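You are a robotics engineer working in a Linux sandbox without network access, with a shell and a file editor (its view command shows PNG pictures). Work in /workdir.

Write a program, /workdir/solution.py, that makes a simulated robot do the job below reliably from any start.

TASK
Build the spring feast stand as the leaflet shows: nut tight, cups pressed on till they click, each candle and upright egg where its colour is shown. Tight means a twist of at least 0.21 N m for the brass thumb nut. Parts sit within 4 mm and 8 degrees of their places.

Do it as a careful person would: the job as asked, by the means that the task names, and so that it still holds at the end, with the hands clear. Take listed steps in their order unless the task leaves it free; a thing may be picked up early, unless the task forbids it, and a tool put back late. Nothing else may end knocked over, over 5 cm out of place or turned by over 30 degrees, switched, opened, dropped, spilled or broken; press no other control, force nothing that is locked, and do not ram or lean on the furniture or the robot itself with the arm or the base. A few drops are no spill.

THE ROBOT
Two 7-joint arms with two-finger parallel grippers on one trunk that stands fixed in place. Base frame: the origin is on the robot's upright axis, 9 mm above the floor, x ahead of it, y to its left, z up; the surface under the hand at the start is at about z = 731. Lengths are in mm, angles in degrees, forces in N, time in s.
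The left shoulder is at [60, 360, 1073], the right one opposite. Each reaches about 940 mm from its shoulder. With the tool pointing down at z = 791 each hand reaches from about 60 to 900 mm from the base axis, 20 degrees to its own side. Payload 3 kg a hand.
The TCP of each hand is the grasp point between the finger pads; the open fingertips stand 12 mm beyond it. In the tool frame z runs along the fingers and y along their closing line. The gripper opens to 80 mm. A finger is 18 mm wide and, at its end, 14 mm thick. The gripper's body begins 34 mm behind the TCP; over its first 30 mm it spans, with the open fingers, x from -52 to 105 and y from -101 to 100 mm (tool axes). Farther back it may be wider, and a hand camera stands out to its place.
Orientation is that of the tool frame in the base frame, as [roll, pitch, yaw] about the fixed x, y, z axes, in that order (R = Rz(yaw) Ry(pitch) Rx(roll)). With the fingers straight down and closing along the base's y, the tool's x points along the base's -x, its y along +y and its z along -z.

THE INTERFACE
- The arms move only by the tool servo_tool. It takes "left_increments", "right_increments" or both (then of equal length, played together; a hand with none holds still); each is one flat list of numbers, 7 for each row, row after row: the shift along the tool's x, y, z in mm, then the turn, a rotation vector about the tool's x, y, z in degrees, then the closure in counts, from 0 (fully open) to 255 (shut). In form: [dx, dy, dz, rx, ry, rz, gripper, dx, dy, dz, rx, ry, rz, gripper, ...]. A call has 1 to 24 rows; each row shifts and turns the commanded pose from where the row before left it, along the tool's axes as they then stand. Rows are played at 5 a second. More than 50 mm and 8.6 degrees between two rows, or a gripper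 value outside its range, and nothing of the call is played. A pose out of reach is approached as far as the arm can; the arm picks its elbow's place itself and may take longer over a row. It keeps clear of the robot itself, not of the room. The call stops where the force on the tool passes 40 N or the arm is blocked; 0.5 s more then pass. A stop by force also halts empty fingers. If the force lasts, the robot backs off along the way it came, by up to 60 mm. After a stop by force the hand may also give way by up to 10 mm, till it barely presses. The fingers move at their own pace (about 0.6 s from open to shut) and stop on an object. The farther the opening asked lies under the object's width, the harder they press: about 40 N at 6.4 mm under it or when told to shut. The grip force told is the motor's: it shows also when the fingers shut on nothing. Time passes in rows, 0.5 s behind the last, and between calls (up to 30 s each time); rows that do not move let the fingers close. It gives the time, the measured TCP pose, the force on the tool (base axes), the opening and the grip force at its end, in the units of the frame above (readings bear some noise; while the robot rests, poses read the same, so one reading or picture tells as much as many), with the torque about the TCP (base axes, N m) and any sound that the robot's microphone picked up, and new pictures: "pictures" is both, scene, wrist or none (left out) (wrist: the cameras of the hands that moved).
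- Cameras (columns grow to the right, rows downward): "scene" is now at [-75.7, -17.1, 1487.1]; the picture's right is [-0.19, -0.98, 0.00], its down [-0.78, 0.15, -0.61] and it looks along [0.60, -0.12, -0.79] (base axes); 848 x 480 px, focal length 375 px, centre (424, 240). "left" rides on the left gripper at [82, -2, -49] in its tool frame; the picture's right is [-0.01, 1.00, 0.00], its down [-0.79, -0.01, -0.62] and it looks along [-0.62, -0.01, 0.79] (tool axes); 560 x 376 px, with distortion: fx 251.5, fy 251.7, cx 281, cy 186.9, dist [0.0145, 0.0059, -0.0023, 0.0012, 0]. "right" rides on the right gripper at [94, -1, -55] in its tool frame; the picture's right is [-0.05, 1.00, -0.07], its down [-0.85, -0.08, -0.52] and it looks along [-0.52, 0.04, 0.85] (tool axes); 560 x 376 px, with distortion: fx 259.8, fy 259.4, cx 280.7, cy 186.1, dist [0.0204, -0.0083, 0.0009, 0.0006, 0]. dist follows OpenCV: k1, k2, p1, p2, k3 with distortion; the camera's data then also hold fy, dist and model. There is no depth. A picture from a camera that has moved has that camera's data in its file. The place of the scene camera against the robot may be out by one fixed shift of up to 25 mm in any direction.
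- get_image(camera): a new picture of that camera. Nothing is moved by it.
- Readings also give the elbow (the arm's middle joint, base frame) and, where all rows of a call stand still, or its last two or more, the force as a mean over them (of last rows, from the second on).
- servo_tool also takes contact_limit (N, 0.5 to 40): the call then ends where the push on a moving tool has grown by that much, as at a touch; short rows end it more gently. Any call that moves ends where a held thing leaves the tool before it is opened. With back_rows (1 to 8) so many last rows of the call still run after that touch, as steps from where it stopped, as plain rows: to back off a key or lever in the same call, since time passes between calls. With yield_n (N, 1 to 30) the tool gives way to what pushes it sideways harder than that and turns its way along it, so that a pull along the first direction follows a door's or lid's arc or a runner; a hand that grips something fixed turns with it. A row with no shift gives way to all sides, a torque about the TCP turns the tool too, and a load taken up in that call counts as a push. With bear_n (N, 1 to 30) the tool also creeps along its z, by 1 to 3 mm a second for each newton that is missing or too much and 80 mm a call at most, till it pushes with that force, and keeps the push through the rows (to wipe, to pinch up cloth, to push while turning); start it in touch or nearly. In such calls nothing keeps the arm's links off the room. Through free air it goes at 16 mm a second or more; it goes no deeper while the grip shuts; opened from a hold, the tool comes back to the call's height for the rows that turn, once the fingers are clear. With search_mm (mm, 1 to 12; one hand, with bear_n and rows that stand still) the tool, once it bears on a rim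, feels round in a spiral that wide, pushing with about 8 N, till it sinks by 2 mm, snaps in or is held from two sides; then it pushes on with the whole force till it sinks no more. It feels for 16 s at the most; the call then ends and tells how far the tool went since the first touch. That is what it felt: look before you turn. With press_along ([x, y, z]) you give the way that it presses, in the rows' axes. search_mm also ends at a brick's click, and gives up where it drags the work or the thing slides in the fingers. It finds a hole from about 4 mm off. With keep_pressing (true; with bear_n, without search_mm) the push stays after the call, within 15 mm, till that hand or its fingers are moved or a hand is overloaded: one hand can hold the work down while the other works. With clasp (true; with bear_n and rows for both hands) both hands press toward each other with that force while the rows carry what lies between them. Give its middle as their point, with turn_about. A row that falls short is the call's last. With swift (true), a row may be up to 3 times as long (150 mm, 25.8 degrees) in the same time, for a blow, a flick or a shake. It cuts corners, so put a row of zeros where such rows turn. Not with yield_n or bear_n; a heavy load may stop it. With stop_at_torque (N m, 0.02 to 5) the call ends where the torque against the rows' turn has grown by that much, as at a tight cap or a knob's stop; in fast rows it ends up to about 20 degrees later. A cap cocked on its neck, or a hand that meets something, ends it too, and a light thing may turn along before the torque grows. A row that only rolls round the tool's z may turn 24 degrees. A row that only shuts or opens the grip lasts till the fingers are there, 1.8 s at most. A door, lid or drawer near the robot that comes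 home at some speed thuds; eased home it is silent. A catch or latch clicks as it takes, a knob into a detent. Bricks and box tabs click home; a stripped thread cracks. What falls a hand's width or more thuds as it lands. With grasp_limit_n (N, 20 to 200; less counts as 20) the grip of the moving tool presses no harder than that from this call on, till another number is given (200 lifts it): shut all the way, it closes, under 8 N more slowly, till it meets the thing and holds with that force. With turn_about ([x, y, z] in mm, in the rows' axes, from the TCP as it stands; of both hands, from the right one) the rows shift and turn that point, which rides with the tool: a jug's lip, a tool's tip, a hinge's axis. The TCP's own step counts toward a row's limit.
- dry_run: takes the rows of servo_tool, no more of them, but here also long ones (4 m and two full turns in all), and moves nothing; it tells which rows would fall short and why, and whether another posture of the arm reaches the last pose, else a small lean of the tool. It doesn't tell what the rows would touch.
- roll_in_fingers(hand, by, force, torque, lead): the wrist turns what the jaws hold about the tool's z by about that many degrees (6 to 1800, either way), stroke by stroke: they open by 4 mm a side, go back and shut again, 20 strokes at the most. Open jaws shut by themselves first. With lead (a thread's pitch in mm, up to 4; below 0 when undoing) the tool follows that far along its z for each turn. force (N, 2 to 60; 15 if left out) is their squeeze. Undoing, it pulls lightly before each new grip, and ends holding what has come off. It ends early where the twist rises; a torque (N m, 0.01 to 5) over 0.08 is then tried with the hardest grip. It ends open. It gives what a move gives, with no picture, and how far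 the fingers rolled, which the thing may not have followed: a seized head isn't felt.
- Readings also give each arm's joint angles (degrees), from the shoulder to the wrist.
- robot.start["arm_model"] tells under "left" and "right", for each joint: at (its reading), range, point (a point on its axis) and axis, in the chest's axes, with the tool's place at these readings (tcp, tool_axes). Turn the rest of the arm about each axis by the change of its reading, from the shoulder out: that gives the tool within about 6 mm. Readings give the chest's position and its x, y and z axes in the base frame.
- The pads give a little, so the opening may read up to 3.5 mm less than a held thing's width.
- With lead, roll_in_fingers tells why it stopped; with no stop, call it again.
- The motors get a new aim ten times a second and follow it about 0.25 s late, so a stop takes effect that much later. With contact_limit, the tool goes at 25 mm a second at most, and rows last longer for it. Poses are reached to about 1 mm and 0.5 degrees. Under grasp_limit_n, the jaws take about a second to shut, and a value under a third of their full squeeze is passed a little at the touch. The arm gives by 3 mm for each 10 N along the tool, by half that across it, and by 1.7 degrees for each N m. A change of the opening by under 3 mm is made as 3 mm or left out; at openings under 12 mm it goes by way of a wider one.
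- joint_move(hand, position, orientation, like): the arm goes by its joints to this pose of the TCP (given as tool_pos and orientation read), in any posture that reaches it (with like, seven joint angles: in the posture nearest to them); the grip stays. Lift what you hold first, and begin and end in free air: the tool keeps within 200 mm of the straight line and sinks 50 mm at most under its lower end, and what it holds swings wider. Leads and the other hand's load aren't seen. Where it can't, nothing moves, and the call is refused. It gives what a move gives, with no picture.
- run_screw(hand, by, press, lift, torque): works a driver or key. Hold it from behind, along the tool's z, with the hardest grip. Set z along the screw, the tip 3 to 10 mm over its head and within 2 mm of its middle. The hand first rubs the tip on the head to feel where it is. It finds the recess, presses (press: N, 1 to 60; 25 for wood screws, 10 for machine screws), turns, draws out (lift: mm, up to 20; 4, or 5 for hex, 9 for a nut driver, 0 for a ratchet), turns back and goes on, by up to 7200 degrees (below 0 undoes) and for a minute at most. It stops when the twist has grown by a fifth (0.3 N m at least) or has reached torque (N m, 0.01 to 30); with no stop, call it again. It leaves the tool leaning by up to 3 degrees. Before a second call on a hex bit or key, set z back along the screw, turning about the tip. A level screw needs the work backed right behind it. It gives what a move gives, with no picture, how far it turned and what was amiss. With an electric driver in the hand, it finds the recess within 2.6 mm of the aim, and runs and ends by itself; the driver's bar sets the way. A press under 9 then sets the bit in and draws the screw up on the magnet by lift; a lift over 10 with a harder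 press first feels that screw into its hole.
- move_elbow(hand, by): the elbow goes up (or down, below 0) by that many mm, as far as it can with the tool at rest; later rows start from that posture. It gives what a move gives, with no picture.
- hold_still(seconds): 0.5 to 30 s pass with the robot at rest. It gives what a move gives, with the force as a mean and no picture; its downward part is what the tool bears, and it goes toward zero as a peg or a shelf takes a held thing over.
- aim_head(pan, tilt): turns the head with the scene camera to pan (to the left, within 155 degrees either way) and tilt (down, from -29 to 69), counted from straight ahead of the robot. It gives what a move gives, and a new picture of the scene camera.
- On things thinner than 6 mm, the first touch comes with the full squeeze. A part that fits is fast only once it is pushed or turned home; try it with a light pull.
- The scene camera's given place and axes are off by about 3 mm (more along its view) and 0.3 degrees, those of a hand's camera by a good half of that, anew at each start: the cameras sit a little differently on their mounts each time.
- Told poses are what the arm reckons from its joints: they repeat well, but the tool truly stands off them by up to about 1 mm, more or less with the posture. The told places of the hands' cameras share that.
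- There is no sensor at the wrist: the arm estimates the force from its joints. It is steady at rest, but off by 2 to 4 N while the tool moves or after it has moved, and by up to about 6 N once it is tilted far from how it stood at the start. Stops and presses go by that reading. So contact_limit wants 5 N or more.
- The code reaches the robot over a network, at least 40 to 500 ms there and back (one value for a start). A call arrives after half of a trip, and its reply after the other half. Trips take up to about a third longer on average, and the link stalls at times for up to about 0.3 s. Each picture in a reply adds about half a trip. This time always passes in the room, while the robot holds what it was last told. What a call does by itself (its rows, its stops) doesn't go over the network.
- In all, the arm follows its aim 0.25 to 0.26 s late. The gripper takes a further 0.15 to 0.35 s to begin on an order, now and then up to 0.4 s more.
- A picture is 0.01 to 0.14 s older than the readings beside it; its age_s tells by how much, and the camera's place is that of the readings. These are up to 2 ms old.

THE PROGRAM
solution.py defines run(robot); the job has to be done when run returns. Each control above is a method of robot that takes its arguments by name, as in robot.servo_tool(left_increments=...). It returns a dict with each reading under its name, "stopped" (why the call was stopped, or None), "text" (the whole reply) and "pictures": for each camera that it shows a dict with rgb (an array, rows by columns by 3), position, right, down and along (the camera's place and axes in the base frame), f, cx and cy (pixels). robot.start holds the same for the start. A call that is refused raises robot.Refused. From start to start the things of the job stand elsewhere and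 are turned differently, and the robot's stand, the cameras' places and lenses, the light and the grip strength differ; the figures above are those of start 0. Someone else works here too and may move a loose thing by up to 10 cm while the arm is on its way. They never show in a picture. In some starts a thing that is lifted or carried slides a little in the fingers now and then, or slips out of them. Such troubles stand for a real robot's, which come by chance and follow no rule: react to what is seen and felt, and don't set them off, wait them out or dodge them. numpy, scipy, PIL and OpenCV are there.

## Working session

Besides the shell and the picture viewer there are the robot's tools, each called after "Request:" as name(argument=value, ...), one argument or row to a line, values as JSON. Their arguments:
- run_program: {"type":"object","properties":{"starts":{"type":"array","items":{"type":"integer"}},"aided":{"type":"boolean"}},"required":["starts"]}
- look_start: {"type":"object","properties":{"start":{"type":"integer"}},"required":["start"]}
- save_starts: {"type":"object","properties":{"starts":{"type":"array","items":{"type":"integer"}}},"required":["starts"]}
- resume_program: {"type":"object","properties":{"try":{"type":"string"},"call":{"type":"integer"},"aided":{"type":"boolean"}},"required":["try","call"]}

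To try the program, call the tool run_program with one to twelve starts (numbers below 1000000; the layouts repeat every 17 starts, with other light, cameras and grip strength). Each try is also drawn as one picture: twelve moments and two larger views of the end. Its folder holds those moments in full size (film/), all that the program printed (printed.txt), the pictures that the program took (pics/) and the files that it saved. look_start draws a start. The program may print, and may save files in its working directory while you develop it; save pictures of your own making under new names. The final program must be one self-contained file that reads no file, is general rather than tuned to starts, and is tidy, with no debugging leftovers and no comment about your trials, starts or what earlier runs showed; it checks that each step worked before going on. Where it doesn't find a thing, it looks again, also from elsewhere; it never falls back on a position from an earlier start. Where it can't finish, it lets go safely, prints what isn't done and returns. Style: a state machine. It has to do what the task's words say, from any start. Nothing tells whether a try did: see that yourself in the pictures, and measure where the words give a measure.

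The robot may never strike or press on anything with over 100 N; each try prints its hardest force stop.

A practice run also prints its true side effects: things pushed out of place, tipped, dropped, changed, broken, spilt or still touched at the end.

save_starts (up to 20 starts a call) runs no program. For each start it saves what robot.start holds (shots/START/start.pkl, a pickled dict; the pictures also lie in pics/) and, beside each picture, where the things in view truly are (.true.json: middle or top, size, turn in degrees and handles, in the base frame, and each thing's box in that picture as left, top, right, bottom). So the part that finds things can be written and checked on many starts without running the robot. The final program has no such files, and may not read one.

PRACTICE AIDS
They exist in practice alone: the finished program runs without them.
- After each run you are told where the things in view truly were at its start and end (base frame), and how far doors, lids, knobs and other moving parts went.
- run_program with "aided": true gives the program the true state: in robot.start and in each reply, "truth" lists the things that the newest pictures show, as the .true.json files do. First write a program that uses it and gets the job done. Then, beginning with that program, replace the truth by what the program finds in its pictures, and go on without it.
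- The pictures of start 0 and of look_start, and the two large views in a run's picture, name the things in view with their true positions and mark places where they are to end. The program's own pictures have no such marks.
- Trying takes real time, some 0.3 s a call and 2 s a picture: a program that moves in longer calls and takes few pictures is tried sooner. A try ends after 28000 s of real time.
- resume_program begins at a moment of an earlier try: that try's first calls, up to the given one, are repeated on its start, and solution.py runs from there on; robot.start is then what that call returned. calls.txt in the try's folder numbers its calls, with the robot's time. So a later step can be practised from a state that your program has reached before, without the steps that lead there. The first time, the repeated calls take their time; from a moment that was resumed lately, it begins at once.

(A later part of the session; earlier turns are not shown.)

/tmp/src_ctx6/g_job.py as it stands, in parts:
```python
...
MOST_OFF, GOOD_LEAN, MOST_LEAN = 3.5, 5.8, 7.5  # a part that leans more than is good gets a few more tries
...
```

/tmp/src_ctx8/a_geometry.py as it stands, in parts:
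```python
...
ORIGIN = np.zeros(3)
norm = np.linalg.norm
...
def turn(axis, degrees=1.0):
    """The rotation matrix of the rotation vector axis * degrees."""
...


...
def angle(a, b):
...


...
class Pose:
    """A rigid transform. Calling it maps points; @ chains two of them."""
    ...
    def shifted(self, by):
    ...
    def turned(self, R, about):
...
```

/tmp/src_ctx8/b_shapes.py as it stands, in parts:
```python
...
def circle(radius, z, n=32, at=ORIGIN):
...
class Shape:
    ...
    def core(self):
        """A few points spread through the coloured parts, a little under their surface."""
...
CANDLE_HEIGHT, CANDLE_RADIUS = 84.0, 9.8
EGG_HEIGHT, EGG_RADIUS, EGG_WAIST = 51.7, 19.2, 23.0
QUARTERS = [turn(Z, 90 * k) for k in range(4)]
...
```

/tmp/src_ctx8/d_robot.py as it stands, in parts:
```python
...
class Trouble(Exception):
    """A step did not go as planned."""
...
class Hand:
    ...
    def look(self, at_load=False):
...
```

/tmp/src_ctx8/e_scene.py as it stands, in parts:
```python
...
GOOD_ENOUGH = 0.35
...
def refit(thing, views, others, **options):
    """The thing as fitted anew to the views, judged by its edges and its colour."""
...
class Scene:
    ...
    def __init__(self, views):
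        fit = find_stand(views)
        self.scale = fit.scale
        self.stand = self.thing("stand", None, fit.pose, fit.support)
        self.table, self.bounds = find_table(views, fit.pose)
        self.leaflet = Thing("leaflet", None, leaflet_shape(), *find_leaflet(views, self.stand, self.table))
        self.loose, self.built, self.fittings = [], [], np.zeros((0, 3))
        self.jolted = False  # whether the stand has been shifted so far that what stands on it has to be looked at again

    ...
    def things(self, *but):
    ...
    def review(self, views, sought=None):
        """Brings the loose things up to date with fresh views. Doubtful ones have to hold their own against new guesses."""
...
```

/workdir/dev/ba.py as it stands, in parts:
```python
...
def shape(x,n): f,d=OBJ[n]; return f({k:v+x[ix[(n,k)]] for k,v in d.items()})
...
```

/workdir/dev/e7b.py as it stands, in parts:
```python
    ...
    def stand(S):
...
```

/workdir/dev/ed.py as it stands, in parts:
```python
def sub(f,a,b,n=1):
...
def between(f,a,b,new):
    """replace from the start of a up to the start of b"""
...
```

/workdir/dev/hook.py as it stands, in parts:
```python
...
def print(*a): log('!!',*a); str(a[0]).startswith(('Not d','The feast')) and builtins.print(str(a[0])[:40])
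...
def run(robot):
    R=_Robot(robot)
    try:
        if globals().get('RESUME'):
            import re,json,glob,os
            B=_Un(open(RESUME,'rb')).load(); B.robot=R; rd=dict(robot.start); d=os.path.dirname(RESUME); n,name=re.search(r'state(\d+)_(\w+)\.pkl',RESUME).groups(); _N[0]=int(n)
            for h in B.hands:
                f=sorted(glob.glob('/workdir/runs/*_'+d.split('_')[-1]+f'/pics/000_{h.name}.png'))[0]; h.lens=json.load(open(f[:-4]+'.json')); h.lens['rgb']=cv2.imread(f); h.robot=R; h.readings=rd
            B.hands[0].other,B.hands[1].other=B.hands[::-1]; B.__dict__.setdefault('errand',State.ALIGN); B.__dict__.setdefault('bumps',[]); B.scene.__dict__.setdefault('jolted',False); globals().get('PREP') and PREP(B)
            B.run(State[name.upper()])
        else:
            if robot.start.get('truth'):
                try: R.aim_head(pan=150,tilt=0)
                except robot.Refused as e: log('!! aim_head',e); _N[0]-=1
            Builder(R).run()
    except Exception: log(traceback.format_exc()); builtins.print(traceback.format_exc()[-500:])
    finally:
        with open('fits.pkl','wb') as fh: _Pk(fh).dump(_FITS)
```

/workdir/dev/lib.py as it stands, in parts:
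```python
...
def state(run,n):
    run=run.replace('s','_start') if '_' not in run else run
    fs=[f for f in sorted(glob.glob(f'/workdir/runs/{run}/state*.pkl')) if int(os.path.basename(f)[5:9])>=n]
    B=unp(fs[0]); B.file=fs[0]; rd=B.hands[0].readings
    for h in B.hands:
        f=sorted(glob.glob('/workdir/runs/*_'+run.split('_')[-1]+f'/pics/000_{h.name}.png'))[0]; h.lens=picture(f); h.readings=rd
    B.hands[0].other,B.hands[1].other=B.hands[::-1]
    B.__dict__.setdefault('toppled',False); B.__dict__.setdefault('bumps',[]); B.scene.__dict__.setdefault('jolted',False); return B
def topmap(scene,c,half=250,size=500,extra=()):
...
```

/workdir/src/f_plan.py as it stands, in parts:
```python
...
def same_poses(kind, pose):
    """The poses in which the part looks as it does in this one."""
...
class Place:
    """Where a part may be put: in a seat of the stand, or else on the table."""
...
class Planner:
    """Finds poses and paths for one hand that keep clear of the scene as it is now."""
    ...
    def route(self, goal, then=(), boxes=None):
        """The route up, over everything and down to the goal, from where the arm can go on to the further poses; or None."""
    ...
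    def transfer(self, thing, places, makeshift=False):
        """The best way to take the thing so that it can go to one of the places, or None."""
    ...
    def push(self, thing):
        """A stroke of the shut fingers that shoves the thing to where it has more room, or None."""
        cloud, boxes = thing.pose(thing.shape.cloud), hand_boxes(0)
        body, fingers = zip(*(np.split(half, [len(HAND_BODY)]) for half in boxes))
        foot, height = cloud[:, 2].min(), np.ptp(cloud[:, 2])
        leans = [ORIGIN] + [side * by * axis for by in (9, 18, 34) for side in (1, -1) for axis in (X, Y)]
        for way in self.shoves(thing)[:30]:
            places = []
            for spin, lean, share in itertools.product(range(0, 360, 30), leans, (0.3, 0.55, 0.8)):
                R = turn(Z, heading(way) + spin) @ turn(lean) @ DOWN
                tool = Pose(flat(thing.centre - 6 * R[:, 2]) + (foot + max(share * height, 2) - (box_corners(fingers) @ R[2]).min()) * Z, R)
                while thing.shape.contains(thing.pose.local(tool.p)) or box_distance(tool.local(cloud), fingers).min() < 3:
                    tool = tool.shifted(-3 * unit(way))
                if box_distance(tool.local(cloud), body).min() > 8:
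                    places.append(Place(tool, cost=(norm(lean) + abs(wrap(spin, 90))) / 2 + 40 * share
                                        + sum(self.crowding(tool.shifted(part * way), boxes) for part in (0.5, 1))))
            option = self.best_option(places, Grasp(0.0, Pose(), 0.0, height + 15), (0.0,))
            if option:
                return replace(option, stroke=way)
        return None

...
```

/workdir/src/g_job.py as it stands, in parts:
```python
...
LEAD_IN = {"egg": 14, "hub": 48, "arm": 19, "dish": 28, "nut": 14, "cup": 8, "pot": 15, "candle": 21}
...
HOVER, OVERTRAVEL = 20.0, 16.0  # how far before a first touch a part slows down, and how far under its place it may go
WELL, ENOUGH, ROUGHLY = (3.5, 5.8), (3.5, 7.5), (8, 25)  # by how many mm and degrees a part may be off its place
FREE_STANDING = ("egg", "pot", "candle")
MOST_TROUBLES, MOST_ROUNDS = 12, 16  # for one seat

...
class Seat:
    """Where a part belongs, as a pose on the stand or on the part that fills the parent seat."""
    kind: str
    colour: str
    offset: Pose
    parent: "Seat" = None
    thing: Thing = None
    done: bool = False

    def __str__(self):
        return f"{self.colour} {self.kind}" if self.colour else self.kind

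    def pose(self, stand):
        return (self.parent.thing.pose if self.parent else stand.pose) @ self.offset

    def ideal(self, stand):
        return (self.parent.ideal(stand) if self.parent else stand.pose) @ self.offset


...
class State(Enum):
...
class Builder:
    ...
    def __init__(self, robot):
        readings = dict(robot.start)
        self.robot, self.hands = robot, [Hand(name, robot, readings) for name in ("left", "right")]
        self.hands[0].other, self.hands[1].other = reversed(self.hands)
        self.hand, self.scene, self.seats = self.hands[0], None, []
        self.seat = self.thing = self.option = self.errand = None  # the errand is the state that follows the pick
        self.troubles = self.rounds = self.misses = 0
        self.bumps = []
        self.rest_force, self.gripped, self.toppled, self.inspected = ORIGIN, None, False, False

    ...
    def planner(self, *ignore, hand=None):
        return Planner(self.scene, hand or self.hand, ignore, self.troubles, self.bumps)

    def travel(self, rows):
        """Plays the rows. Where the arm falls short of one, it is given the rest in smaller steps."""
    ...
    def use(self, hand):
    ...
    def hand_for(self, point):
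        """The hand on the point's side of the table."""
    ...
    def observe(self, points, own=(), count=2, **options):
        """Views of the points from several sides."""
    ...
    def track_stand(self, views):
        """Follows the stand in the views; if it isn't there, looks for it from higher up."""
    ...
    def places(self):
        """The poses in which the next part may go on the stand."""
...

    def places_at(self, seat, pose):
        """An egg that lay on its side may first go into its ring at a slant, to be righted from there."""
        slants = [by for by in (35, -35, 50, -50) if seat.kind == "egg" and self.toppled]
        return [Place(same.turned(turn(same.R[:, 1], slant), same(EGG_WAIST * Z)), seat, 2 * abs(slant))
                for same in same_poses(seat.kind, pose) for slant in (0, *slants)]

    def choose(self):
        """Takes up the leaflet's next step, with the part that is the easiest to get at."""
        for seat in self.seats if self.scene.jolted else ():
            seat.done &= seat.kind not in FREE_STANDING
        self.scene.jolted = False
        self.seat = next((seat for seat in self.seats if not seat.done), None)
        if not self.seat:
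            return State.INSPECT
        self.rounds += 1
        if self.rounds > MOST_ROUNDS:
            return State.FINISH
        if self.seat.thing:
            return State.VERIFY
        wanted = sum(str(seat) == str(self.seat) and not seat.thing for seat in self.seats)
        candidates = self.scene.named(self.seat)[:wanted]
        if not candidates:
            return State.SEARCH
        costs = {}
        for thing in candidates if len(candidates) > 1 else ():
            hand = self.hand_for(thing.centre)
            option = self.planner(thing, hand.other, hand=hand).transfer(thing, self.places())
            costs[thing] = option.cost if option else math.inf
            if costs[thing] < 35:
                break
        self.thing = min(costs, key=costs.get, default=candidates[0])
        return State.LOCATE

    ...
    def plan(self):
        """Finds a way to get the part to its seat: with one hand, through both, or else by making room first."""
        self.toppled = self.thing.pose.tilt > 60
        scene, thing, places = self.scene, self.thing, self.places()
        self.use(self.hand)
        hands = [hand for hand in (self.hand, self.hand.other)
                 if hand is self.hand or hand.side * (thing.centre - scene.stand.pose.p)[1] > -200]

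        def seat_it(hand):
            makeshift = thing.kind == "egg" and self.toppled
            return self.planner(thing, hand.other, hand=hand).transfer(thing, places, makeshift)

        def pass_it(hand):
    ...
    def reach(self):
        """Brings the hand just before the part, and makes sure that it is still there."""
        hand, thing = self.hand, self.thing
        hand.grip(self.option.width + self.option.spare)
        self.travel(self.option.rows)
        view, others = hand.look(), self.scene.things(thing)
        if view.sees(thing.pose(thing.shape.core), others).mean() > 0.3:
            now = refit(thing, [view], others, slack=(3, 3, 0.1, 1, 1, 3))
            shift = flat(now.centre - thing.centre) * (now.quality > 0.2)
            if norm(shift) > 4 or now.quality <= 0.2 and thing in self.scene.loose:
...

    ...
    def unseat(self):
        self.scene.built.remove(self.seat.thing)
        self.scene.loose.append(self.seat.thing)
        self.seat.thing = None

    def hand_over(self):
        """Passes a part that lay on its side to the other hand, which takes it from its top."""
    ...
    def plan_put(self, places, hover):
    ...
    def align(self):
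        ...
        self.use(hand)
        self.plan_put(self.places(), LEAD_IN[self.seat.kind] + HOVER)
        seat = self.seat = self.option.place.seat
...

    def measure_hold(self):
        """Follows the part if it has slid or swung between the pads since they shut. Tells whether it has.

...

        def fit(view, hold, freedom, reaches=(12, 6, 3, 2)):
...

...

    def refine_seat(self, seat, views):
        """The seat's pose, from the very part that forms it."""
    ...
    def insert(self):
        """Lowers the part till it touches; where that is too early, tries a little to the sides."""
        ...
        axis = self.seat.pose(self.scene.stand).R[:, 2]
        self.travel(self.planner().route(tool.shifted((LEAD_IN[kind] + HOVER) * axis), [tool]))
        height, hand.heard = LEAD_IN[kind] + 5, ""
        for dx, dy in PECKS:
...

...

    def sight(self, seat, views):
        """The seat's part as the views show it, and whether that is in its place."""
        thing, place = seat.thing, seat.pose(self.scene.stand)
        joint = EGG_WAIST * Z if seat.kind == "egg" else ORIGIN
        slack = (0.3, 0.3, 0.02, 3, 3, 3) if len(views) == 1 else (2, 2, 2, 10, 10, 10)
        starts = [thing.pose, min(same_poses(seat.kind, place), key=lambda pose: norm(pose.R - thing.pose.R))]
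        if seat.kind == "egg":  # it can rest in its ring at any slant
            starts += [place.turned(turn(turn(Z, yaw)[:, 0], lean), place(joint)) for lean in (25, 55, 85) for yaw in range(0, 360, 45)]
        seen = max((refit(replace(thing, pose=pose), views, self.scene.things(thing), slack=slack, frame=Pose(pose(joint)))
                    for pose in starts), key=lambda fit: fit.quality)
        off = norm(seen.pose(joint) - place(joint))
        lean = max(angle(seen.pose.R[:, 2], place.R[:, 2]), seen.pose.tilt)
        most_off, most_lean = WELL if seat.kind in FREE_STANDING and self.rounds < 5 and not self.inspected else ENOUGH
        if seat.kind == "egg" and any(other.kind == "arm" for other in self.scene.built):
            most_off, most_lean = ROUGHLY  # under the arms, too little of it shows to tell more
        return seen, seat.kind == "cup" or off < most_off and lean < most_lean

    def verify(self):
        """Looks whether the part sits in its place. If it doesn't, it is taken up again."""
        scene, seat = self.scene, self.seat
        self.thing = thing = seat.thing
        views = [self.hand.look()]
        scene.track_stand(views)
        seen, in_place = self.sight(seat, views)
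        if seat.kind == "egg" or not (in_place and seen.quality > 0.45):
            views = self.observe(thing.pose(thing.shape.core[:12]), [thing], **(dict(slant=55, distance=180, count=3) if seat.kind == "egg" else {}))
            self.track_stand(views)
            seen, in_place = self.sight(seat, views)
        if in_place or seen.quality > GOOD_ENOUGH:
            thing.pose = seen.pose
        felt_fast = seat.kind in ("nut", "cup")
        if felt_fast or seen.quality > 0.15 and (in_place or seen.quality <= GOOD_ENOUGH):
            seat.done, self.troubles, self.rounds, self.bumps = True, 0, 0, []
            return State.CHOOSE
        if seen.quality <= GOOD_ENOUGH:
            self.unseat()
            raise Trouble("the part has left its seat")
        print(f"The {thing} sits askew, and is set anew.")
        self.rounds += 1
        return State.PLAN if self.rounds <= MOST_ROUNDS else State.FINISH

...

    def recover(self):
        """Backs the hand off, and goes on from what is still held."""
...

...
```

```bash
cd /workdir && python3 - <<'E'
import sys; sys.path.insert(0,'dev')
from ed import *
g='src/g_job.py'
sub('src/b_shapes.py','EGG_HEIGHT, EGG_RADIUS, EGG_WAIST = 51.7, 19.2, 23.0','EGG_HEIGHT, EGG_RADIUS, EGG_WAIST, EGG_PIVOT = 51.7, 19.2, 23.0, 19.0')
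sub(g,'''WELL, ENOUGH, ROUGHLY = (3.5, 5.8), (3.5, 7.5), (8, 25)  # by how many mm and degrees a part may be off its place
''','''MOST_OFF, MOST_LEANS = 3.5, (5.8, 7.5, 9.0)  # how far off a part may look: at first, after some tries, and once it has passed
''')
sub(g,'MOST_TROUBLES, MOST_ROUNDS = 12, 16','MOST_TROUBLES, MOST_ROUNDS = 12, 24')
sub(g,'''    done: bool = False

''','''    passed: bool = False  # its part has been seen in place
    done: bool = False  # and nothing has cast doubt on that since
    rounds: int = 0  # how often it has been worked on
    resets: int = 0  # how often its part sat askew

''')
sub(g,'self.troubles = self.rounds = self.misses = 0','self.troubles = self.misses = 0')
sub(g,'self.rest_force, self.gripped, self.toppled, self.inspected = ORIGIN, None, False, False','self.rest_force, self.gripped, self.slant, self.inspected = ORIGIN, None, 0.0, False')
sub(g,'''        return Planner(self.scene, hand or self.hand, ignore, self.troubles, self.bumps)
''','''        variety = self.troubles + (self.seat.rounds // 4 if self.seat else 0)
        return Planner(self.scene, hand or self.hand, ignore, variety, self.bumps)
''')
between(g,'    def places_at(','        if self.seat.thing:\n','''    def places_at(self, seat, pose):
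        """An egg that has toppled may go into its ring at a lesser slant, to be righted from there."""
        slants = [side * by for by in range(16, round(self.slant) - 19, 16) for side in (1, -1)]
        return [Place(same.turned(turn(same.R[:, 1], slant), same(EGG_PIVOT * Z)).shifted(abs(slant) / 25 * Z), seat,
                      slant and 60 + abs(slant)) for same in same_poses(seat.kind, pose) for slant in (0, *slants)]

    def choose(self):
        """Takes up the leaflet's next step, with the part that is the easiest to get at."""
        for seat in self.seats if self.scene.jolted and self.seat and self.seat.done else ():
            seat.done &= seat.kind not in FREE_STANDING or seat is self.seat
            self.scene.jolted = False
        self.seat, self.slant = next((seat for seat in self.seats if not seat.done), None), 0.0
        if not self.seat:
            return State.INSPECT
        self.seat.rounds += not self.seat.passed
        if self.seat.rounds + self.seat.resets > MOST_ROUNDS:
            return State.FINISH
''')
sub(g,'''        self.toppled = self.thing.pose.tilt > 60
''','''        self.slant = self.thing.pose.tilt * (self.thing.kind == "egg")
''')
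sub(g,'''            makeshift = thing.kind == "egg" and self.toppled
            return self.planner(thing, hand.other, hand=hand).transfer(thing, places, makeshift)
''','''            return self.planner(thing, hand.other, hand=hand).transfer(thing, places, makeshift=self.slant > 45)
''')
sub(g,'''        self.seat.thing = None

''','''        self.seat.thing, self.seat.passed, self.scene.jolted = None, False, True

''')
between(g,'        self.plan_put(self.places(), LEAD_IN','    def measure_hold','''        hover = LEAD_IN[self.seat.kind] + HOVER
        self.plan_put(self.places(), hover)
        seat = self.seat = self.option.place.seat
        relative = seat.pose(scene.stand).inverse @ self.option.place.pose
        mouth = seat.pose(scene.stand)(circle(8, LEAD_IN[seat.kind] if seat.kind != "arm" else 2, 6))
        views = self.observe(mouth, [scene.stand, seat.parent and seat.parent.thing], R=self.option.tool.R)
        slid = self.measure_hold()
        self.track_stand(views)
        if self.misses:
            scene.review(views)
        target = self.refine_seat(seat, views)
        tool = target @ relative @ hand.hold.inverse
        self.option = replace(self.option, tool=tool, rows=self.planner().route(tool.shifted(hover * target.R[:, 2]), [tool]))
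        if slid or not self.option.rows:
            self.plan_put(self.places_at(seat, target), hover)
        return State.INSERT

''')
sub(g,'''        self.travel(self.planner().route(tool.shifted((LEAD_IN[kind] + HOVER) * axis), [tool]))
''','''        self.travel(self.option.rows)
''')
between(g,'    def sight(','    def recover(','''    def sight(self, seat, views):
        """The seat's part as the views show it, and whether that is in its place."""
        thing, place, joint = seat.thing, seat.pose(self.scene.stand), ORIGIN
        slack = (0.3, 0.3, 0.02, 3, 3, 3) if len(views) == 1 else (2, 2, 2, 10, 10, 10)
        starts = [thing.pose, min(same_poses(seat.kind, place), key=lambda pose: norm(pose.R - thing.pose.R))]
        if seat.kind == "egg":  # it can rest in its ring at any slant
            joint = EGG_PIVOT * Z
            starts += [place.turned(turn(turn(Z, yaw)[:, 0], slant), place(joint))
                       for slant in (25, 55, 85) for yaw in range(0, 360, 45)]
        seen = max((refit(replace(thing, pose=pose), views, self.scene.things(thing), slack=slack, frame=Pose(pose(joint)))
                    for pose in starts), key=lambda fit: fit.quality)
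        off = norm(seen.pose(joint) - place(joint))
        lean = max(angle(seen.pose.R[:, 2], place.R[:, 2]), seen.pose.tilt)
        most_lean = MOST_LEANS[2 if seat.passed else seat.resets > 3 or seat.kind not in FREE_STANDING]
        return seen, seat.kind == "cup" or off < MOST_OFF and lean < most_lean

    def verify(self):
        """Looks whether the part sits in its place. If it doesn't, it is taken up again."""
        scene, seat = self.scene, self.seat
        self.thing = thing = seat.thing
        sideways = {"count": 3, "distance": 180, "slant": 55} if seat.kind == "egg" else {}  # only so its band shows its lean
        seen, in_place = thing, False
        if seat.passed:
            self.use(self.hand_for(thing.centre))
        elif not sideways:
            views = [self.hand.look()]
            scene.track_stand(views)
            seen, in_place = self.sight(seat, views)
        if not (in_place and seen.quality > 0.45):
            views = self.observe(thing.pose(thing.shape.core[:12]), [thing], **sideways)
            self.track_stand(views)
            seen, in_place = self.sight(seat, views)
        if in_place or seen.quality > GOOD_ENOUGH:
            thing.pose = seen.pose
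        felt_fast, dim = seat.kind in ("nut", "cup"), seen.quality <= (0.5 if sideways and not seat.passed else GOOD_ENOUGH)
        if felt_fast or (seen.quality > 0.15 and not sideways if dim else in_place):
            seat.done, seat.passed, self.troubles, self.bumps = True, True, 0, []
            return State.CHOOSE
        if dim:
            self.unseat()
            raise Trouble("the part has left its seat")
        print(f"The {thing} sits askew, and is set anew.")
        seat.passed, seat.resets = False, seat.resets + 1
        return State.PLAN if seat.rounds + seat.resets <= MOST_ROUNDS else State.FINISH

    def inspect(self):
        """Looks the whole stand over, in case a later step has upset an earlier one. The eggs need a closer look."""
        scene = self.scene
        if self.inspected:
            return State.FINISH
        views = self.observe(scene.stand.pose(circle(90, 100, 8)), scene.things(scene.leaflet), count=4, distance=300)
        self.track_stand(views)
        self.inspected = True
        for seat in self.seats:
            if seat.kind in FREE_STANDING:
                seen, in_place = (None, False) if seat.kind == "egg" else self.sight(seat, views)
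                seat.done = in_place and seen.quality > GOOD_ENOUGH
        return State.CHOOSE

''')
E
grep -n 'toppled\|self.rounds\|WELL\|ENOUGH\b' src/g_job.py | head -20
```

```text
262:        """An egg that has toppled may go into its ring at a lesser slant, to be righted from there."""
669:        if in_place or seen.quality > GOOD_ENOUGH:
671:        felt_fast, dim = seat.kind in ("nut", "cup"), seen.quality <= (0.5 if sideways and not seat.passed else GOOD_ENOUGH)
693:                seat.done = in_place and seen.quality > GOOD_ENOUGH
```

```bash
cd /workdir && python3 - <<'E'
import sys; sys.path.insert(0,'dev')
from ed import *
g='src/g_job.py'
between(g,'        if in_place or seen.quality > GOOD_ENOUGH:\n','        print(f"The {thing} sits','''        clear = seen.quality > GOOD_ENOUGH
        if in_place or clear:
            thing.pose = seen.pose
        felt_home = seat.kind not in FREE_STANDING and seen.quality > 0.15
        if seat.kind in ("nut", "cup") or (in_place if clear else felt_home):
            seat.done, seat.passed, self.troubles, self.bumps = True, True, 0, []
            return State.CHOOSE
        if not clear:
            self.unseat()
            raise Trouble("the part has left its seat")
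''')
sub(g,'''        for seat in self.seats if self.scene.jolted and self.seat and self.seat.done else ():
            seat.done &= seat.kind not in FREE_STANDING or seat is self.seat
            self.scene.jolted = False
''','''        if self.scene.jolted and self.seat and self.seat.done:
            self.scene.jolted = False
            for seat in self.seats:
                seat.done &= seat.kind not in FREE_STANDING or seat is self.seat
''')
sub('src/e_scene.py','whether the stand has been shifted so far that what stands on it has to be looked at again','whether what stands free on the stand may have been upset, and has to be looked at again')
sub('src/f_plan.py','''        places = []
        for rank in range(3):
''','''        costs[norm(spots - thing.centre, axis=1) < 70] = math.inf
        places = []
        for rank in range(3):
''')
E
sed -i "s/B.__dict__.setdefault('toppled',False);/B.__dict__.setdefault('slant',0.0);/" dev/lib.py
sed -i "s/B.__dict__.setdefault('errand',State.ALIGN);/B.__dict__.setdefault('slant',0.0);/" dev/hook.py
python3 - <<'E'
import sys; sys.path.insert(0,'/workdir/dev')
from lib import *
for r,n in (('036s50',33),('036s50',49),('036s50',83),('036s33',88)):
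    B=state(r,n); B.use=lambda h:setattr(B,'hand',h); t=time.time(); s=B.plan(); o=B.option
    print(B.file[-30:],s,B.errand,B.thing,'cost %.0f lean %.0f'%(o.cost,180-o.tool.tilt),'%.1fs'%(time.time()-t))
E
./mk "STOP=lambda s,n: n=='locate' and s.seat is s.seats[1]"
```

```text
036_start50/state0033_plan.pkl State.PICK State.SET_ASIDE blue candle cost 6 lean 0 3.7s
036_start50/state0049_plan.pkl State.PICK State.SET_ASIDE red egg cost 198 lean 23 2.6s
036_start50/state0083_plan.pkl State.PICK State.ALIGN red egg cost 94 lean 10 2.4s
036_start33/state0090_plan.pkl State.PICK State.ALIGN red egg cost 182 lean 23 1.3s
```

Request:
run_program(
  starts=[50,33,67,84,51,31],
  aided=true,
)

```text
start 50: the program ran to its end; ended at 296 s after 137 calls; force stops 0; side effects: none; picture: runs/037_start50/film.png
truly, at the start (base frame, mm): copper feast stand middle [558.0, -1.0, 793.0], turned -82.0 degrees; walnut hub block middle [531.0, 293.0, 749.0], turned -163.0 degrees; copper top dish middle [551.0, 415.0, 753.0], turned 132.0 degrees; ribboned wheat pot middle [421.0, 312.0, 773.0], turned 90.0 degrees; brass candle arm middle [815.0, 345.0, 744.0], turned -125.0 degrees; red feast candle middle [647.0, -275.0, 780.0], turned -98.0 degrees; red wooden egg middle [720.0, -175.0, 749.0], turned -44.0 degrees; brass candle arm middle [713.0, 512.0, 744.0], turned 137.0 degrees; blue feast candle middle [628.0, -176.0, 780.0], turned -126.0 degrees; blue wooden egg middle [504.0, -170.0, 764.0], turned 135.0 degrees; brass candle arm middle [545.0, 496.0, 744.0], turned 155.0 degrees; green feast candle middle [625.0, -213.0, 780.0], turned 29.0 degrees; green wooden egg middle [550.0, -254.0, 766.0], turned -177.0 degrees; brass candle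 arm middle [608.0, 206.0, 753.0], turned -89.0 degrees; yellow feast candle middle [655.0, -395.0, 780.0], turned -127.0 degrees; yellow wooden egg middle [560.0, -317.0, 766.0], turned 100.0 degrees
truly, at the end (base frame, mm): copper feast stand middle [558.0, -1.0, 793.0], turned -82.0 degrees; walnut hub block middle [531.0, 293.0, 749.0], turned -163.0 degrees; copper top dish middle [551.0, 415.0, 753.0], turned 132.0 degrees; ribboned wheat pot middle [421.0, 312.0, 773.0], turned 90.0 degrees; brass candle arm middle [815.0, 345.0, 744.0], turned -125.0 degrees; red feast candle middle [647.0, -275.0, 780.0], turned -98.0 degrees; red wooden egg middle [607.0, 64.0, 762.0], turned -132.0 degrees; brass candle arm middle [713.0, 512.0, 744.0], turned 137.0 degrees; blue feast candle middle [535.0, -504.0, 771.0], turned 168.0 degrees; blue wooden egg middle [504.0, -170.0, 764.0], turned 135.0 degrees; brass candle arm middle [545.0, 496.0, 744.0], turned 155.0 degrees; green feast candle middle [625.0, -213.0, 780.0], turned 29.0 degrees; green wooden egg middle [550.0, -254.0, 766.0], turned -177.0 degrees; brass candle arm middle [608.0, 206.0, 753.0], turned -89.0 degrees; yellow feast candle middle [655.0, -394.0, 780.0], turned -127.0 degrees; yellow wooden egg middle [560.0, -317.0, 766.0], turned 100.0 degrees
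Not done: blue egg, green egg, yellow eg

start 33: the program ran to its end; ended at 271 s after 112 calls; force stops 0; side effects: none; picture: runs/037_start33/film.png
truly, at the start (base frame, mm): copper feast stand middle [558.0, -1.0, 793.0], turned -82.0 degrees; walnut hub block middle [531.0, 293.0, 749.0], turned -163.0 degrees; copper top dish middle [551.0, 415.0, 753.0], turned 132.0 degrees; ribboned wheat pot middle [421.0, 312.0, 773.0], turned 90.0 degrees; brass candle arm middle [815.0, 346.0, 744.0], turned -125.0 degrees; red feast candle middle [647.0, -275.0, 780.0], turned -98.0 degrees; red wooden egg middle [720.0, -174.0, 749.0], turned -44.0 degrees; brass candle arm middle [713.0, 512.0, 744.0], turned 137.0 degrees; blue feast candle middle [628.0, -175.0, 780.0], turned -126.0 degrees; blue wooden egg middle [505.0, -170.0, 764.0], turned 135.0 degrees; brass candle arm middle [545.0, 496.0, 744.0], turned 155.0 degrees; green feast candle middle [625.0, -213.0, 780.0], turned 29.0 degrees; green wooden egg middle [550.0, -254.0, 766.0], turned -177.0 degrees; brass candle arm middle [608.0, 207.0, 753.0], turned -89.0 degrees; yellow feast candle middle [655.0, -394.0, 780.0], turned -127.0 degrees; yellow wooden egg middle [560.0, -317.0, 766.0], turned 100.0 degrees
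truly, at the end (base frame, mm): copper feast stand middle [558.0, -1.0, 793.0], turned -82.0 degrees; walnut hub block middle [531.0, 293.0, 749.0], turned -163.0 degrees; copper top dish middle [551.0, 415.0, 753.0], turned 132.0 degrees; ribboned wheat pot middle [421.0, 312.0, 773.0], turned 90.0 degrees; brass candle arm middle [815.0, 346.0, 744.0], turned -125.0 degrees; red feast candle middle [647.0, -275.0, 780.0], turned -98.0 degrees; red wooden egg middle [607.0, 64.0, 762.0], turned -148.0 degrees; brass candle arm middle [713.0, 512.0, 744.0], turned 137.0 degrees; blue feast candle middle [536.0, -499.0, 771.0], turned 176.0 degrees; blue wooden egg middle [504.0, -170.0, 764.0], turned 135.0 degrees; brass candle arm middle [545.0, 496.0, 744.0], turned 155.0 degrees; green feast candle middle [625.0, -213.0, 780.0], turned 29.0 degrees; green wooden egg middle [550.0, -253.0, 766.0], turned -177.0 degrees; brass candle arm middle [608.0, 207.0, 753.0], turned -89.0 degrees; yellow feast candle middle [655.0, -394.0, 780.0], turned -127.0 degrees; yellow wooden egg middle [560.0, -317.0, 766.0], turned 100.0 degrees
Not done: blue egg, green egg, yellow eg

start 67: the program ran to its end; ended at 350 s after 129 calls; force stops 0; side effects: none; picture: runs/037_start67/film.png
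truly, at the start (base frame, mm): copper feast stand middle [558.0, -1.0, 793.0], turned -82.0 degrees; walnut hub block middle [531.0, 293.0, 749.0], turned -163.0 degrees; copper top dish middle [551.0, 415.0, 753.0], turned 132.0 degrees; ribboned wheat pot middle [421.0, 312.0, 773.0], turned 90.0 degrees; brass candle arm middle [815.0, 346.0, 744.0], turned -125.0 degrees; red feast candle middle [647.0, -275.0, 780.0], turned -98.0 degrees; red wooden egg middle [720.0, -174.0, 749.0], turned -44.0 degrees; brass candle arm middle [713.0, 512.0, 744.0], turned 137.0 degrees; blue feast candle middle [628.0, -175.0, 780.0], turned -126.0 degrees; blue wooden egg middle [505.0, -170.0, 764.0], turned 135.0 degrees; brass candle arm middle [545.0, 496.0, 744.0], turned 155.0 degrees; green feast candle middle [625.0, -213.0, 780.0], turned 29.0 degrees; green wooden egg middle [550.0, -254.0, 766.0], turned -177.0 degrees; brass candle arm middle [608.0, 207.0, 753.0], turned -89.0 degrees; yellow feast candle middle [655.0, -394.0, 780.0], turned -127.0 degrees; yellow wooden egg middle [560.0, -317.0, 766.0], turned 100.0 degrees
truly, at the end (base frame, mm): copper feast stand middle [558.0, -1.0, 793.0], turned -82.0 degrees; walnut hub block middle [531.0, 293.0, 749.0], turned -163.0 degrees; copper top dish middle [551.0, 415.0, 753.0], turned 132.0 degrees; ribboned wheat pot middle [421.0, 312.0, 773.0], turned 90.0 degrees; brass candle arm middle [815.0, 346.0, 744.0], turned -125.0 degrees; red feast candle middle [647.0, -275.0, 780.0], turned -98.0 degrees; red wooden egg middle [607.0, 64.0, 762.0], turned 62.0 degrees; brass candle arm middle [713.0, 512.0, 744.0], turned 137.0 degrees; blue feast candle middle [628.0, -175.0, 780.0], turned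 -126.0 degrees; blue wooden egg middle [505.0, -170.0, 764.0], turned 135.0 degrees; brass candle arm middle [545.0, 496.0, 744.0], turned 155.0 degrees; green feast candle middle [625.0, -213.0, 780.0], turned 29.0 degrees; green wooden egg middle [550.0, -254.0, 766.0], turned -177.0 degrees; brass candle arm middle [608.0, 207.0, 753.0], turned -89.0 degrees; yellow feast candle middle [655.0, -394.0, 780.0], turned -127.0 degrees; yellow wooden egg middle [560.0, -317.0, 766.0], turned 100.0 degrees
Not done: blue egg, green egg, yellow eg

start 84: the program ran to its end; ended at 345 s after 134 calls; force stops 0; side effects: none; picture: runs/037_start84/film.png
truly, at the start (base frame, mm): copper feast stand middle [558.0, -1.0, 793.0], turned -82.0 degrees; walnut hub block middle [531.0, 293.0, 749.0], turned -163.0 degrees; copper top dish middle [551.0, 415.0, 753.0], turned 132.0 degrees; ribboned wheat pot middle [421.0, 312.0, 773.0], turned 90.0 degrees; brass candle arm middle [815.0, 345.0, 744.0], turned -125.0 degrees; red feast candle middle [647.0, -275.0, 780.0], turned -98.0 degrees; red wooden egg middle [720.0, -175.0, 749.0], turned -44.0 degrees; brass candle arm middle [713.0, 512.0, 744.0], turned 137.0 degrees; blue feast candle middle [628.0, -176.0, 780.0], turned -126.0 degrees; blue wooden egg middle [504.0, -170.0, 764.0], turned 135.0 degrees; brass candle arm middle [545.0, 496.0, 744.0], turned 155.0 degrees; green feast candle middle [625.0, -213.0, 780.0], turned 29.0 degrees; green wooden egg middle [550.0, -254.0, 766.0], turned -177.0 degrees; brass candle arm middle [608.0, 206.0, 753.0], turned -89.0 degrees; yellow feast candle middle [655.0, -395.0, 780.0], turned -127.0 degrees; yellow wooden egg middle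 [560.0, -317.0, 766.0], turned 100.0 degrees
truly, at the end (base frame, mm): copper feast stand middle [559.0, 2.0, 793.0], turned -82.0 degrees; walnut hub block middle [531.0, 293.0, 749.0], turned -163.0 degrees; copper top dish middle [551.0, 415.0, 753.0], turned 132.0 degrees; ribboned wheat pot middle [421.0, 312.0, 773.0], turned 90.0 degrees; brass candle arm middle [815.0, 345.0, 744.0], turned -125.0 degrees; red feast candle middle [647.0, -275.0, 780.0], turned -98.0 degrees; red wooden egg middle [607.0, 67.0, 762.0], turned -145.0 degrees; brass candle arm middle [713.0, 512.0, 744.0], turned 137.0 degrees; blue feast candle middle [628.0, -176.0, 780.0], turned -126.0 degrees; blue wooden egg middle [504.0, -170.0, 764.0], turned 135.0 degrees; brass candle arm middle [545.0, 496.0, 744.0], turned 155.0 degrees; green feast candle middle [625.0, -213.0, 780.0], turned 29.0 degrees; green wooden egg middle [550.0, -254.0, 766.0], turned -177.0 degrees; brass candle arm middle [608.0, 206.0, 753.0], turned -89.0 degrees; yellow feast candle middle [655.0, -395.0, 780.0], turned -127.0 degrees; yellow wooden egg middle [560.0, -317.0, 766.0], turned 100.0 degrees
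Not done: blue egg, green egg, yellow eg

start 51: the program ran to its end; ended at 140 s after 57 calls; force stops 0; side effects: none; picture: runs/037_start51/film.png
truly, at the start (base frame, mm): copper feast stand middle [446.0, -135.0, 795.0], turned -78.0 degrees; walnut hub block middle [372.0, 144.0, 749.0], turned -91.0 degrees; copper top dish middle [398.0, 239.0, 753.0], turned -64.0 degrees; ribboned wheat pot middle [400.0, 58.0, 783.0], turned -112.0 degrees; brass candle arm middle [719.0, 219.0, 744.0], turned 77.0 degrees; red feast candle middle [502.0, -433.0, 781.0], turned -96.0 degrees; red wooden egg middle [232.0, -415.0, 756.0], turned 89.0 degrees; brass candle arm middle [592.0, 84.0, 752.0], turned -151.0 degrees; blue feast candle middle [521.0, -397.0, 781.0], turned -153.0 degrees; blue wooden egg middle [416.0, -495.0, 767.0], turned 162.0 degrees; brass candle arm middle [595.0, 203.0, 756.0], turned 83.0 degrees; green feast candle middle [497.0, -524.0, 781.0], turned 23.0 degrees; green wooden egg middle [426.0, -429.0, 767.0], turned 81.0 degrees; brass candle arm middle [597.0, 2.0, 749.0], turned -14.0 degrees; yellow feast candle middle [516.0, -558.0, 781.0], turned 126.0 degrees; yellow wooden egg middle [506.0, -341.0, 765.0], turned -114.0 degrees
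truly, at the end (base frame, mm): copper feast stand middle [446.0, -135.0, 795.0], turned -78.0 degrees; walnut hub block middle [372.0, 144.0, 749.0], turned -91.0 degrees; copper top dish middle [398.0, 239.0, 753.0], turned -64.0 degrees; ribboned wheat pot middle [400.0, 58.0, 783.0], turned -112.0 degrees; brass candle arm middle [719.0, 219.0, 744.0], turned 77.0 degrees; red feast candle middle [502.0, -433.0, 781.0], turned -96.0 degrees; red wooden egg middle [492.0, -64.0, 763.0], turned 115.0 degrees; brass candle arm middle [592.0, 84.0, 752.0], turned -151.0 degrees; blue wooden egg middle [416.0, -495.0, 767.0], turned 162.0 degrees; brass candle arm middle [595.0, 203.0, 756.0], turned 83.0 degrees; green wooden egg middle [426.0, -429.0, 767.0], turned 81.0 degrees; brass candle arm middle [597.0, 2.0, 749.0], turned -14.0 degrees; yellow wooden egg middle [506.0, -341.0, 765.0], turned -114.0 degrees; brass thumb nut middle [432.0, 375.0, 738.0], turned -37.0 degrees; brass candle cup middle [422.0, -681.0, 745.0], turned 26.0 degrees; brass candle cup middle [279.0, -118.0, 745.0], turned -126.0 degrees
Not done: blue egg, green egg, yellow eg

start 31: the program ran to its end; ended at 123 s after 56 calls; force stops 0; side effects: none; picture: runs/037_start31/film.png
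truly, at the start (base frame, mm): copper feast stand middle [484.0, 116.0, 805.0], turned -101.0 degrees; walnut hub block middle [332.0, 377.0, 761.0], turned -143.0 degrees; copper top dish middle [336.0, 493.0, 764.0], turned 137.0 degrees; ribboned wheat pot middle [311.0, 204.0, 784.0], turned 153.0 degrees; brass candle arm middle [639.0, 581.0, 756.0], turned -52.0 degrees; red feast candle middle [568.0, -120.0, 791.0], turned -159.0 degrees; red wooden egg middle [700.0, -263.0, 767.0], turned -56.0 degrees; brass candle arm middle [479.0, 265.0, 756.0], turned -172.0 degrees; yellow feast candle middle [611.0, -224.0, 791.0], turned -17.0 degrees; yellow wooden egg middle [525.0, -248.0, 778.0], turned -35.0 degrees; brass candle arm middle [397.0, 627.0, 756.0], turned -91.0 degrees; green feast candle middle [611.0, -273.0, 791.0], turned -154.0 degrees; green wooden egg middle [508.0, -187.0, 777.0], turned 9.0 degrees; brass candle arm middle [394.0, 338.0, 765.0], turned -2.0 degrees; blue feast candle middle [579.0, -173.0, 791.0], turned 125.0 degrees; blue wooden egg middle [725.0, -198.0, 767.0], turned 172.0 degrees
truly, at the end (base frame, mm): copper feast stand middle [484.0, 116.0, 805.0], turned -101.0 degrees; walnut hub block middle [332.0, 377.0, 761.0], turned -143.0 degrees; copper top dish middle [336.0, 493.0, 764.0], turned 137.0 degrees; ribboned wheat pot middle [311.0, 204.0, 784.0], turned 153.0 degrees; brass candle arm middle [639.0, 581.0, 756.0], turned -52.0 degrees; red feast candle middle [568.0, -120.0, 791.0], turned -159.0 degrees; red wooden egg middle [551.0, 161.0, 774.0], turned 160.0 degrees; brass candle arm middle [479.0, 265.0, 756.0], turned -172.0 degrees; yellow feast candle middle [611.0, -224.0, 791.0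], turned -17.0 degrees; yellow wooden egg middle [525.0, -248.0, 778.0], turned -35.0 degrees; brass candle arm middle [397.0, 627.0, 756.0], turned -91.0 degrees; green feast candle middle [611.0, -273.0, 791.0], turned -154.0 degrees; green wooden egg middle [508.0, -187.0, 777.0], turned 9.0 degrees; brass candle arm middle [394.0, 338.0, 765.0], turned -2.0 degrees; blue feast candle middle [579.0, -173.0, 791.0], turned 125.0 degrees; blue wooden egg middle [725.0, -198.0, 767.0], turned 172.0 degrees
Not done: yellow egg, green egg, blue eg
```

```bash
cd /workdir; for r in runs/037_*; do echo $r; grep '^  sight\|^  =\|^!!\|Error' $r/log.txt | grep -v 'aim_head\|Not done' | sed 's/ideal ([^)]*)//; s/dyaw -*0//; s/err([^)]*)//' | cut -c1-130; done
```

```text
runs/037_start31
  = red egg (699.2 -264.6 767.8) tilt 0.0 q 0.82  tilt 0/0  | ALIGN cost 20 lean 0 spin 130
  sight red egg fit6 True q0.83 off (-1.4 1.4 0.3)  tilt 4.8  tilt 5/4 
runs/037_start33
  = blue candle (629.0 -173.3 778.4) tilt 0.0 q 0.79  tilt 0/0  | SET_ASIDE cost 2 lean 0 spin 53
  = red egg (720.0 -174.3 750.0) tilt 99.0 q 0.89  tilt 99/99  | SET_ASIDE cost 179 lean 21 spin -141
  = red egg (759.7 -518.3 749.4) tilt 99.2 q 0.89  tilt 99/99  | ALIGN cost 79 lean 9 spin 91
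  sight red egg fit8 False q0.81 off (-4.1 13.3 8.6)  tilt 47.1  tilt 47/49 
!! The red egg sits askew, and is set anew.
  = red egg (608.3 60.2 763.1) tilt 47.1 q 0.89  tilt 47/49  | ALIGN cost 93 lean 7 spin 107
  sight red egg fit12 True q0.78 off (-2.0 0.9 -0.1)  tilt 4.9  tilt 5/3 
runs/037_start50
  = blue candle (624.2 -175.8 781.6) tilt 0.0 q 0.78  tilt 0/0  | SET_ASIDE cost 5 lean 0 spin 55
  = red egg (719.7 -174.3 748.5) tilt 99.5 q 0.86  tilt 99/99  | SET_ASIDE cost 207 lean 23 spin -137
  = red egg (745.7 -524.5 747.9) tilt 99.0 q 0.90  tilt 99/99  | ALIGN cost 99 lean 9 spin -88
  sight red egg fit8 False q0.74 off (17.3 -0.2 12.2)  tilt 62.9  tilt 63/64 
!! The red egg sits askew, and is set anew.
  = red egg (601.9 62.4 760.5) tilt 62.9 q 0.90  tilt 63/64  | ALIGN cost 93 lean 3 spin 10
  sight red egg fit12 False q0.85 off (-5.0 4.5 1.2)  tilt 21.0  tilt 21/21 
!! The red egg sits askew, and is set anew.
  = red egg (609.0 63.0 761.4) tilt 21.0 q 0.90  tilt 21/21  | ALIGN cost 25 lean 21 spin -9
  sight red egg fit16 True q0.86 off (-1.0 0.3 -0.5)  tilt 2.3  tilt 2/3 
runs/037_start51
  = red egg (231.9 -415.3 756.5) tilt 0.0 q 0.68  tilt 0/0  | ALIGN cost 55 lean 43 spin -7
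  sight red egg fit6 True q0.85 off (-0.1 -1.6 -0.4)  tilt 4.4  tilt 4/4 
runs/037_start67
  = red egg (719.0 -174.9 749.0) tilt 99.5 q 0.88  tilt 99/99  | SET_ASIDE cost 223 lean 21 spin -141
  = red egg (553.5 -495.5 749.1) tilt 98.9 q 0.93  tilt 99/99  | ALIGN cost 91 lean 9 spin -27
  sight red egg fit7 False q0.82 off (-2.7 14.3 8.8)  tilt 49.8  tilt 50/50 
!! The red egg sits askew, and is set anew.
  = red egg (607.0 59.1 761.9) tilt 49.8 q 0.93  tilt 50/50  | ALIGN cost 94 lean 9 spin 100
!! align (red egg): the hand fell short of its goal
!! align (red egg): the hand fell short of its goal
!! locate (red egg): no free way for the hand
  = red egg (554.8 -504.0 755.4) tilt 0.0 q 0.78  tilt 0/0  | ALIGN cost 15 lean 0 spin 16
  sight red egg fit12 True q0.84 off (-0.6 0.8 -0.1)  tilt 0.9  tilt 1/0 
runs/037_start84
  = red egg (720.1 -174.8 749.8) tilt 99.4 q 0.90  tilt 99/99  | None cost 150 lean 34 spin -160
  = red egg (707.3 -163.3 748.7) tilt 99.1 q 0.85  tilt 99/99  | SET_ASIDE cost 259 lean 23 spin -146
  = red egg (532.5 -504.7 749.4) tilt 98.8 q 0.94  tilt 99/99  | ALIGN cost 83 lean 9 spin -0
  sight red egg fit8 False q0.78 off (-7.6 11.3 7.5)  tilt 46.7  tilt 47/48 
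!! The red egg sits askew, and is set anew.
  = red egg (610.7 60.5 762.8) tilt 46.7 q 0.94  tilt 47/48  | ALIGN cost 89 lean 34 spin -20
  sight red egg fit12 False q0.86 off (2.6 0.8 0.1)  tilt 7.8  tilt 8/8 
!! The red egg sits askew, and is set anew.
  = red egg (606.5 66.4 763.0) tilt 7.8 q 0.94  tilt 8/8  | ALIGN cost 24 lean 8 spin -82
  sight red egg fit16 True q0.81 off (-1.1 0.9 -0.8)  tilt 1.9  tilt 2/0 
```

```bash
cd /workdir && grep -B16 -A28 -m1 'fell short' runs/037_start67/log.txt | cut -c1-230
```

```text
   #76 r servo 1 (572.4 107.1 872.9) F(1 1 0) M 0.11 w 54.2 j3 32 j7 -184 
   #77 r servo 23 (612.9 58.6 810.5) F(2 0 0) M 0.02 w 54.2 j3 14 j7 -63 
   #78 pic
  fit8 r25 [78] d (0.4 -0.5 0.1) rot (0.2 0.1 0.1) sup 0.62 len 238
   #79 r servo 19 contac=9.0 (606.8 60.8 764.1) F(0 1 0) M 0.04 w 54.2 j3 12 j7 -63 
   #80 r servo 1 grasp_=35 (606.4 61.0 763.7) F(1 1 -0) M 0.07 w 36.3 j3 12 j7 -63 
   #81 pic
   #82 r servo 8 (607.0 61.5 813.8) F(0 0 -3) M -0.09 w 36.3 j3 13 j7 -63 
ALIGN red egg #82 t263
   #83 r servo 24 (481.2 123.9 1141.4) F(1 -2 1) M 0.17 w 36.3 j3 16 j7 -63 {'right hand out of reach, ': 'row 24 (row 24: the arm would meet the other arm; '}
   #84 r servo 9 (481.3 123.8 1141.1) F(1 -2 1) M 0.16 w 36.3 j3 16 j7 -63 {'right hand out of reach, ': 'row 1 (row 1: the arm would meet the other arm; sh'}
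  posture from [ 25.  47.  13.  87.  -3.  52. -63.] pred [ 50.  40.  12.  93. -52.  76. -44.] real [ 50.  24.  16.  81. -47.  96. -63.] min j6 52 max j4 93 rows 33
   #85 r servo 13 (480.3 123.3 1143.5) F(-0 -2 0) M 0.14 w 36.3 j3 16 j7 -63 {'right hand out of reach, ': 'row 3 (row 3: the arm would meet the other arm; sh'}
  posture from [ 50.  24.  16.  81. -47.  96. -63.] pred [ 49.  40.  13.  93. -52.  76. -44.] real [ 50.  24.  16.  80. -47.  97. -63.] min j6 76 max j4 93 rows 13
   #86 r servo 18 (481.4 123.3 1142.3) F(-0 -2 1) M 0.26 w 36.3 j3 16 j7 -63 {'right hand out of reach, ': 'row 5 (row 5: the arm would meet the other arm; sh'}
  posture from [ 50.  24.  16.  80. -47.  97. -63.] pred [ 49.  40.  13.  93. -52.  76. -44.] real [ 50.  24.  16.  80. -47.  97. -63.] min j6 76 max j4 93 rows 18
!! align (red egg): the hand fell short of its goal
RECOVER red egg #86 t278
ALIGN red egg #86 t278
   #87 r servo 8 (481.4 123.3 1142.5) F(-0 -2 1) M 0.25 w 36.3 j3 16 j7 -63 {'right hand out of reach, ': 'row 2 (row 2: the arm would meet the other arm; sh'}
  posture from [ 50.  24.  16.  80. -47.  97. -63.] pred [ 49.  40.  13.  93. -52.  76. -44.] real [ 50.  24.  16.  80. -47.  97. -63.] min j6 76 max j4 93 rows 8
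   #88 r servo 11 (481.4 123.3 1142.5) F(0 -2 1) M 0.25 w 36.3 j3 16 j7 -63 {'right hand out of reach, ': 'row 2 (row 2: the arm would meet the other arm; sh'}
  posture from [ 50.  24.  16.  80. -47.  97. -63.] pred [ 49.  40.  13.  93. -52.  76. -44.] real [ 50.  24.  16.  80. -47.  97. -63.] min j6 76 max j4 93 rows 11
   #89 r servo 17 (481.4 123.3 1142.5) F(-0 -2 1) M 0.24 w 36.3 j3 16 j7 -63 {'right hand out of reach, ': 'row 2 (row 2: the arm would meet the other arm; sh'}
  posture from [ 50.  24.  16.  80. -47.  97. -63.] pred [ 49.  40.  13.  93. -52.  76. -44.] real [ 50.  24.  16.  80. -47.  97. -63.] min j6 76 max j4 93 rows 17
!! align (red egg): the hand fell short of its goal
RECOVER red egg #89 t283
SET_ASIDE red egg #89 t284
  hold red egg ref 81 q prior err(177.6 52.4 -359.7) tilt 0/50 dyaw 0
   #90 r servo 24 (558.1 -504.2 1096.6) F(1 2 -2) M 0.17 w 36.3 j3 -27 j7 4 
   #91 r servo 11 (557.7 -506.0 788.4) F(2 2 -1) M 0.17 w 36.3 j3 -22 j7 -2 
   #92 r servo 17 contac=6.5 (556.8 -503.9 755.0) F(2 2 -0) M 0.3 w 36.3 j3 -21 j7 -3 {'stopped': 'stopped in row 16 (right hand): the force on the t'}
   #93 r servo 1 (556.8 -503.9 755.0) F(2 2 -0) M 0.29 w 46.4 j3 -21 j7 -3 
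   #94 r servo 6 (580.6 -518.2 782.7) F(0 3 -3) M 0.24 w 46.4 j3 -21 j7 -2 
CHOOSE red egg #94 t304
LOCATE red egg #94 t304
!! locate (red egg): no free way for the hand
RECOVER red egg #94 t374
   #95 r servo 1 (580.7 -518.2 782.8) F(0 3 -3) M 0.23 w 46.4 j3 -21 j7 -2 
   #96 r servo 18 contac=18.0 (608.8 -534.7 815.2) F(-0 3 -3) M 0.08 w 46.4 j3 -21 j7 -0 
   #97 r servo 24 contac=18.0 (608.8 -533.9 876.0) F(1 3 -3) M 0.02 w 46.4 j3 -22 j7 0 
   #98 r servo 24 contac=18.0 (608.5 -534.0 937.1) F(1 2 -4) M 0.1 w 46.4 j3 -22 j7 2 
   #99 r servo 24 contac=18.0 (608.4 -533.6 998.8) F(2 2 -4) M 0.04 w 46.4 j3 -22 j7 3 
   #100 r servo 24 contac=18.0 (608.4 -533.6 1059.6) F(2 2 -3) M 0.13 w 46.4 j3 -22 j7 4 
   #101 r servo 19 contac=18.0 (608.7 -534.0 1108.3) F(1 2 -4) M 0.0 w 46.4 j3 -21 j7 6 
```

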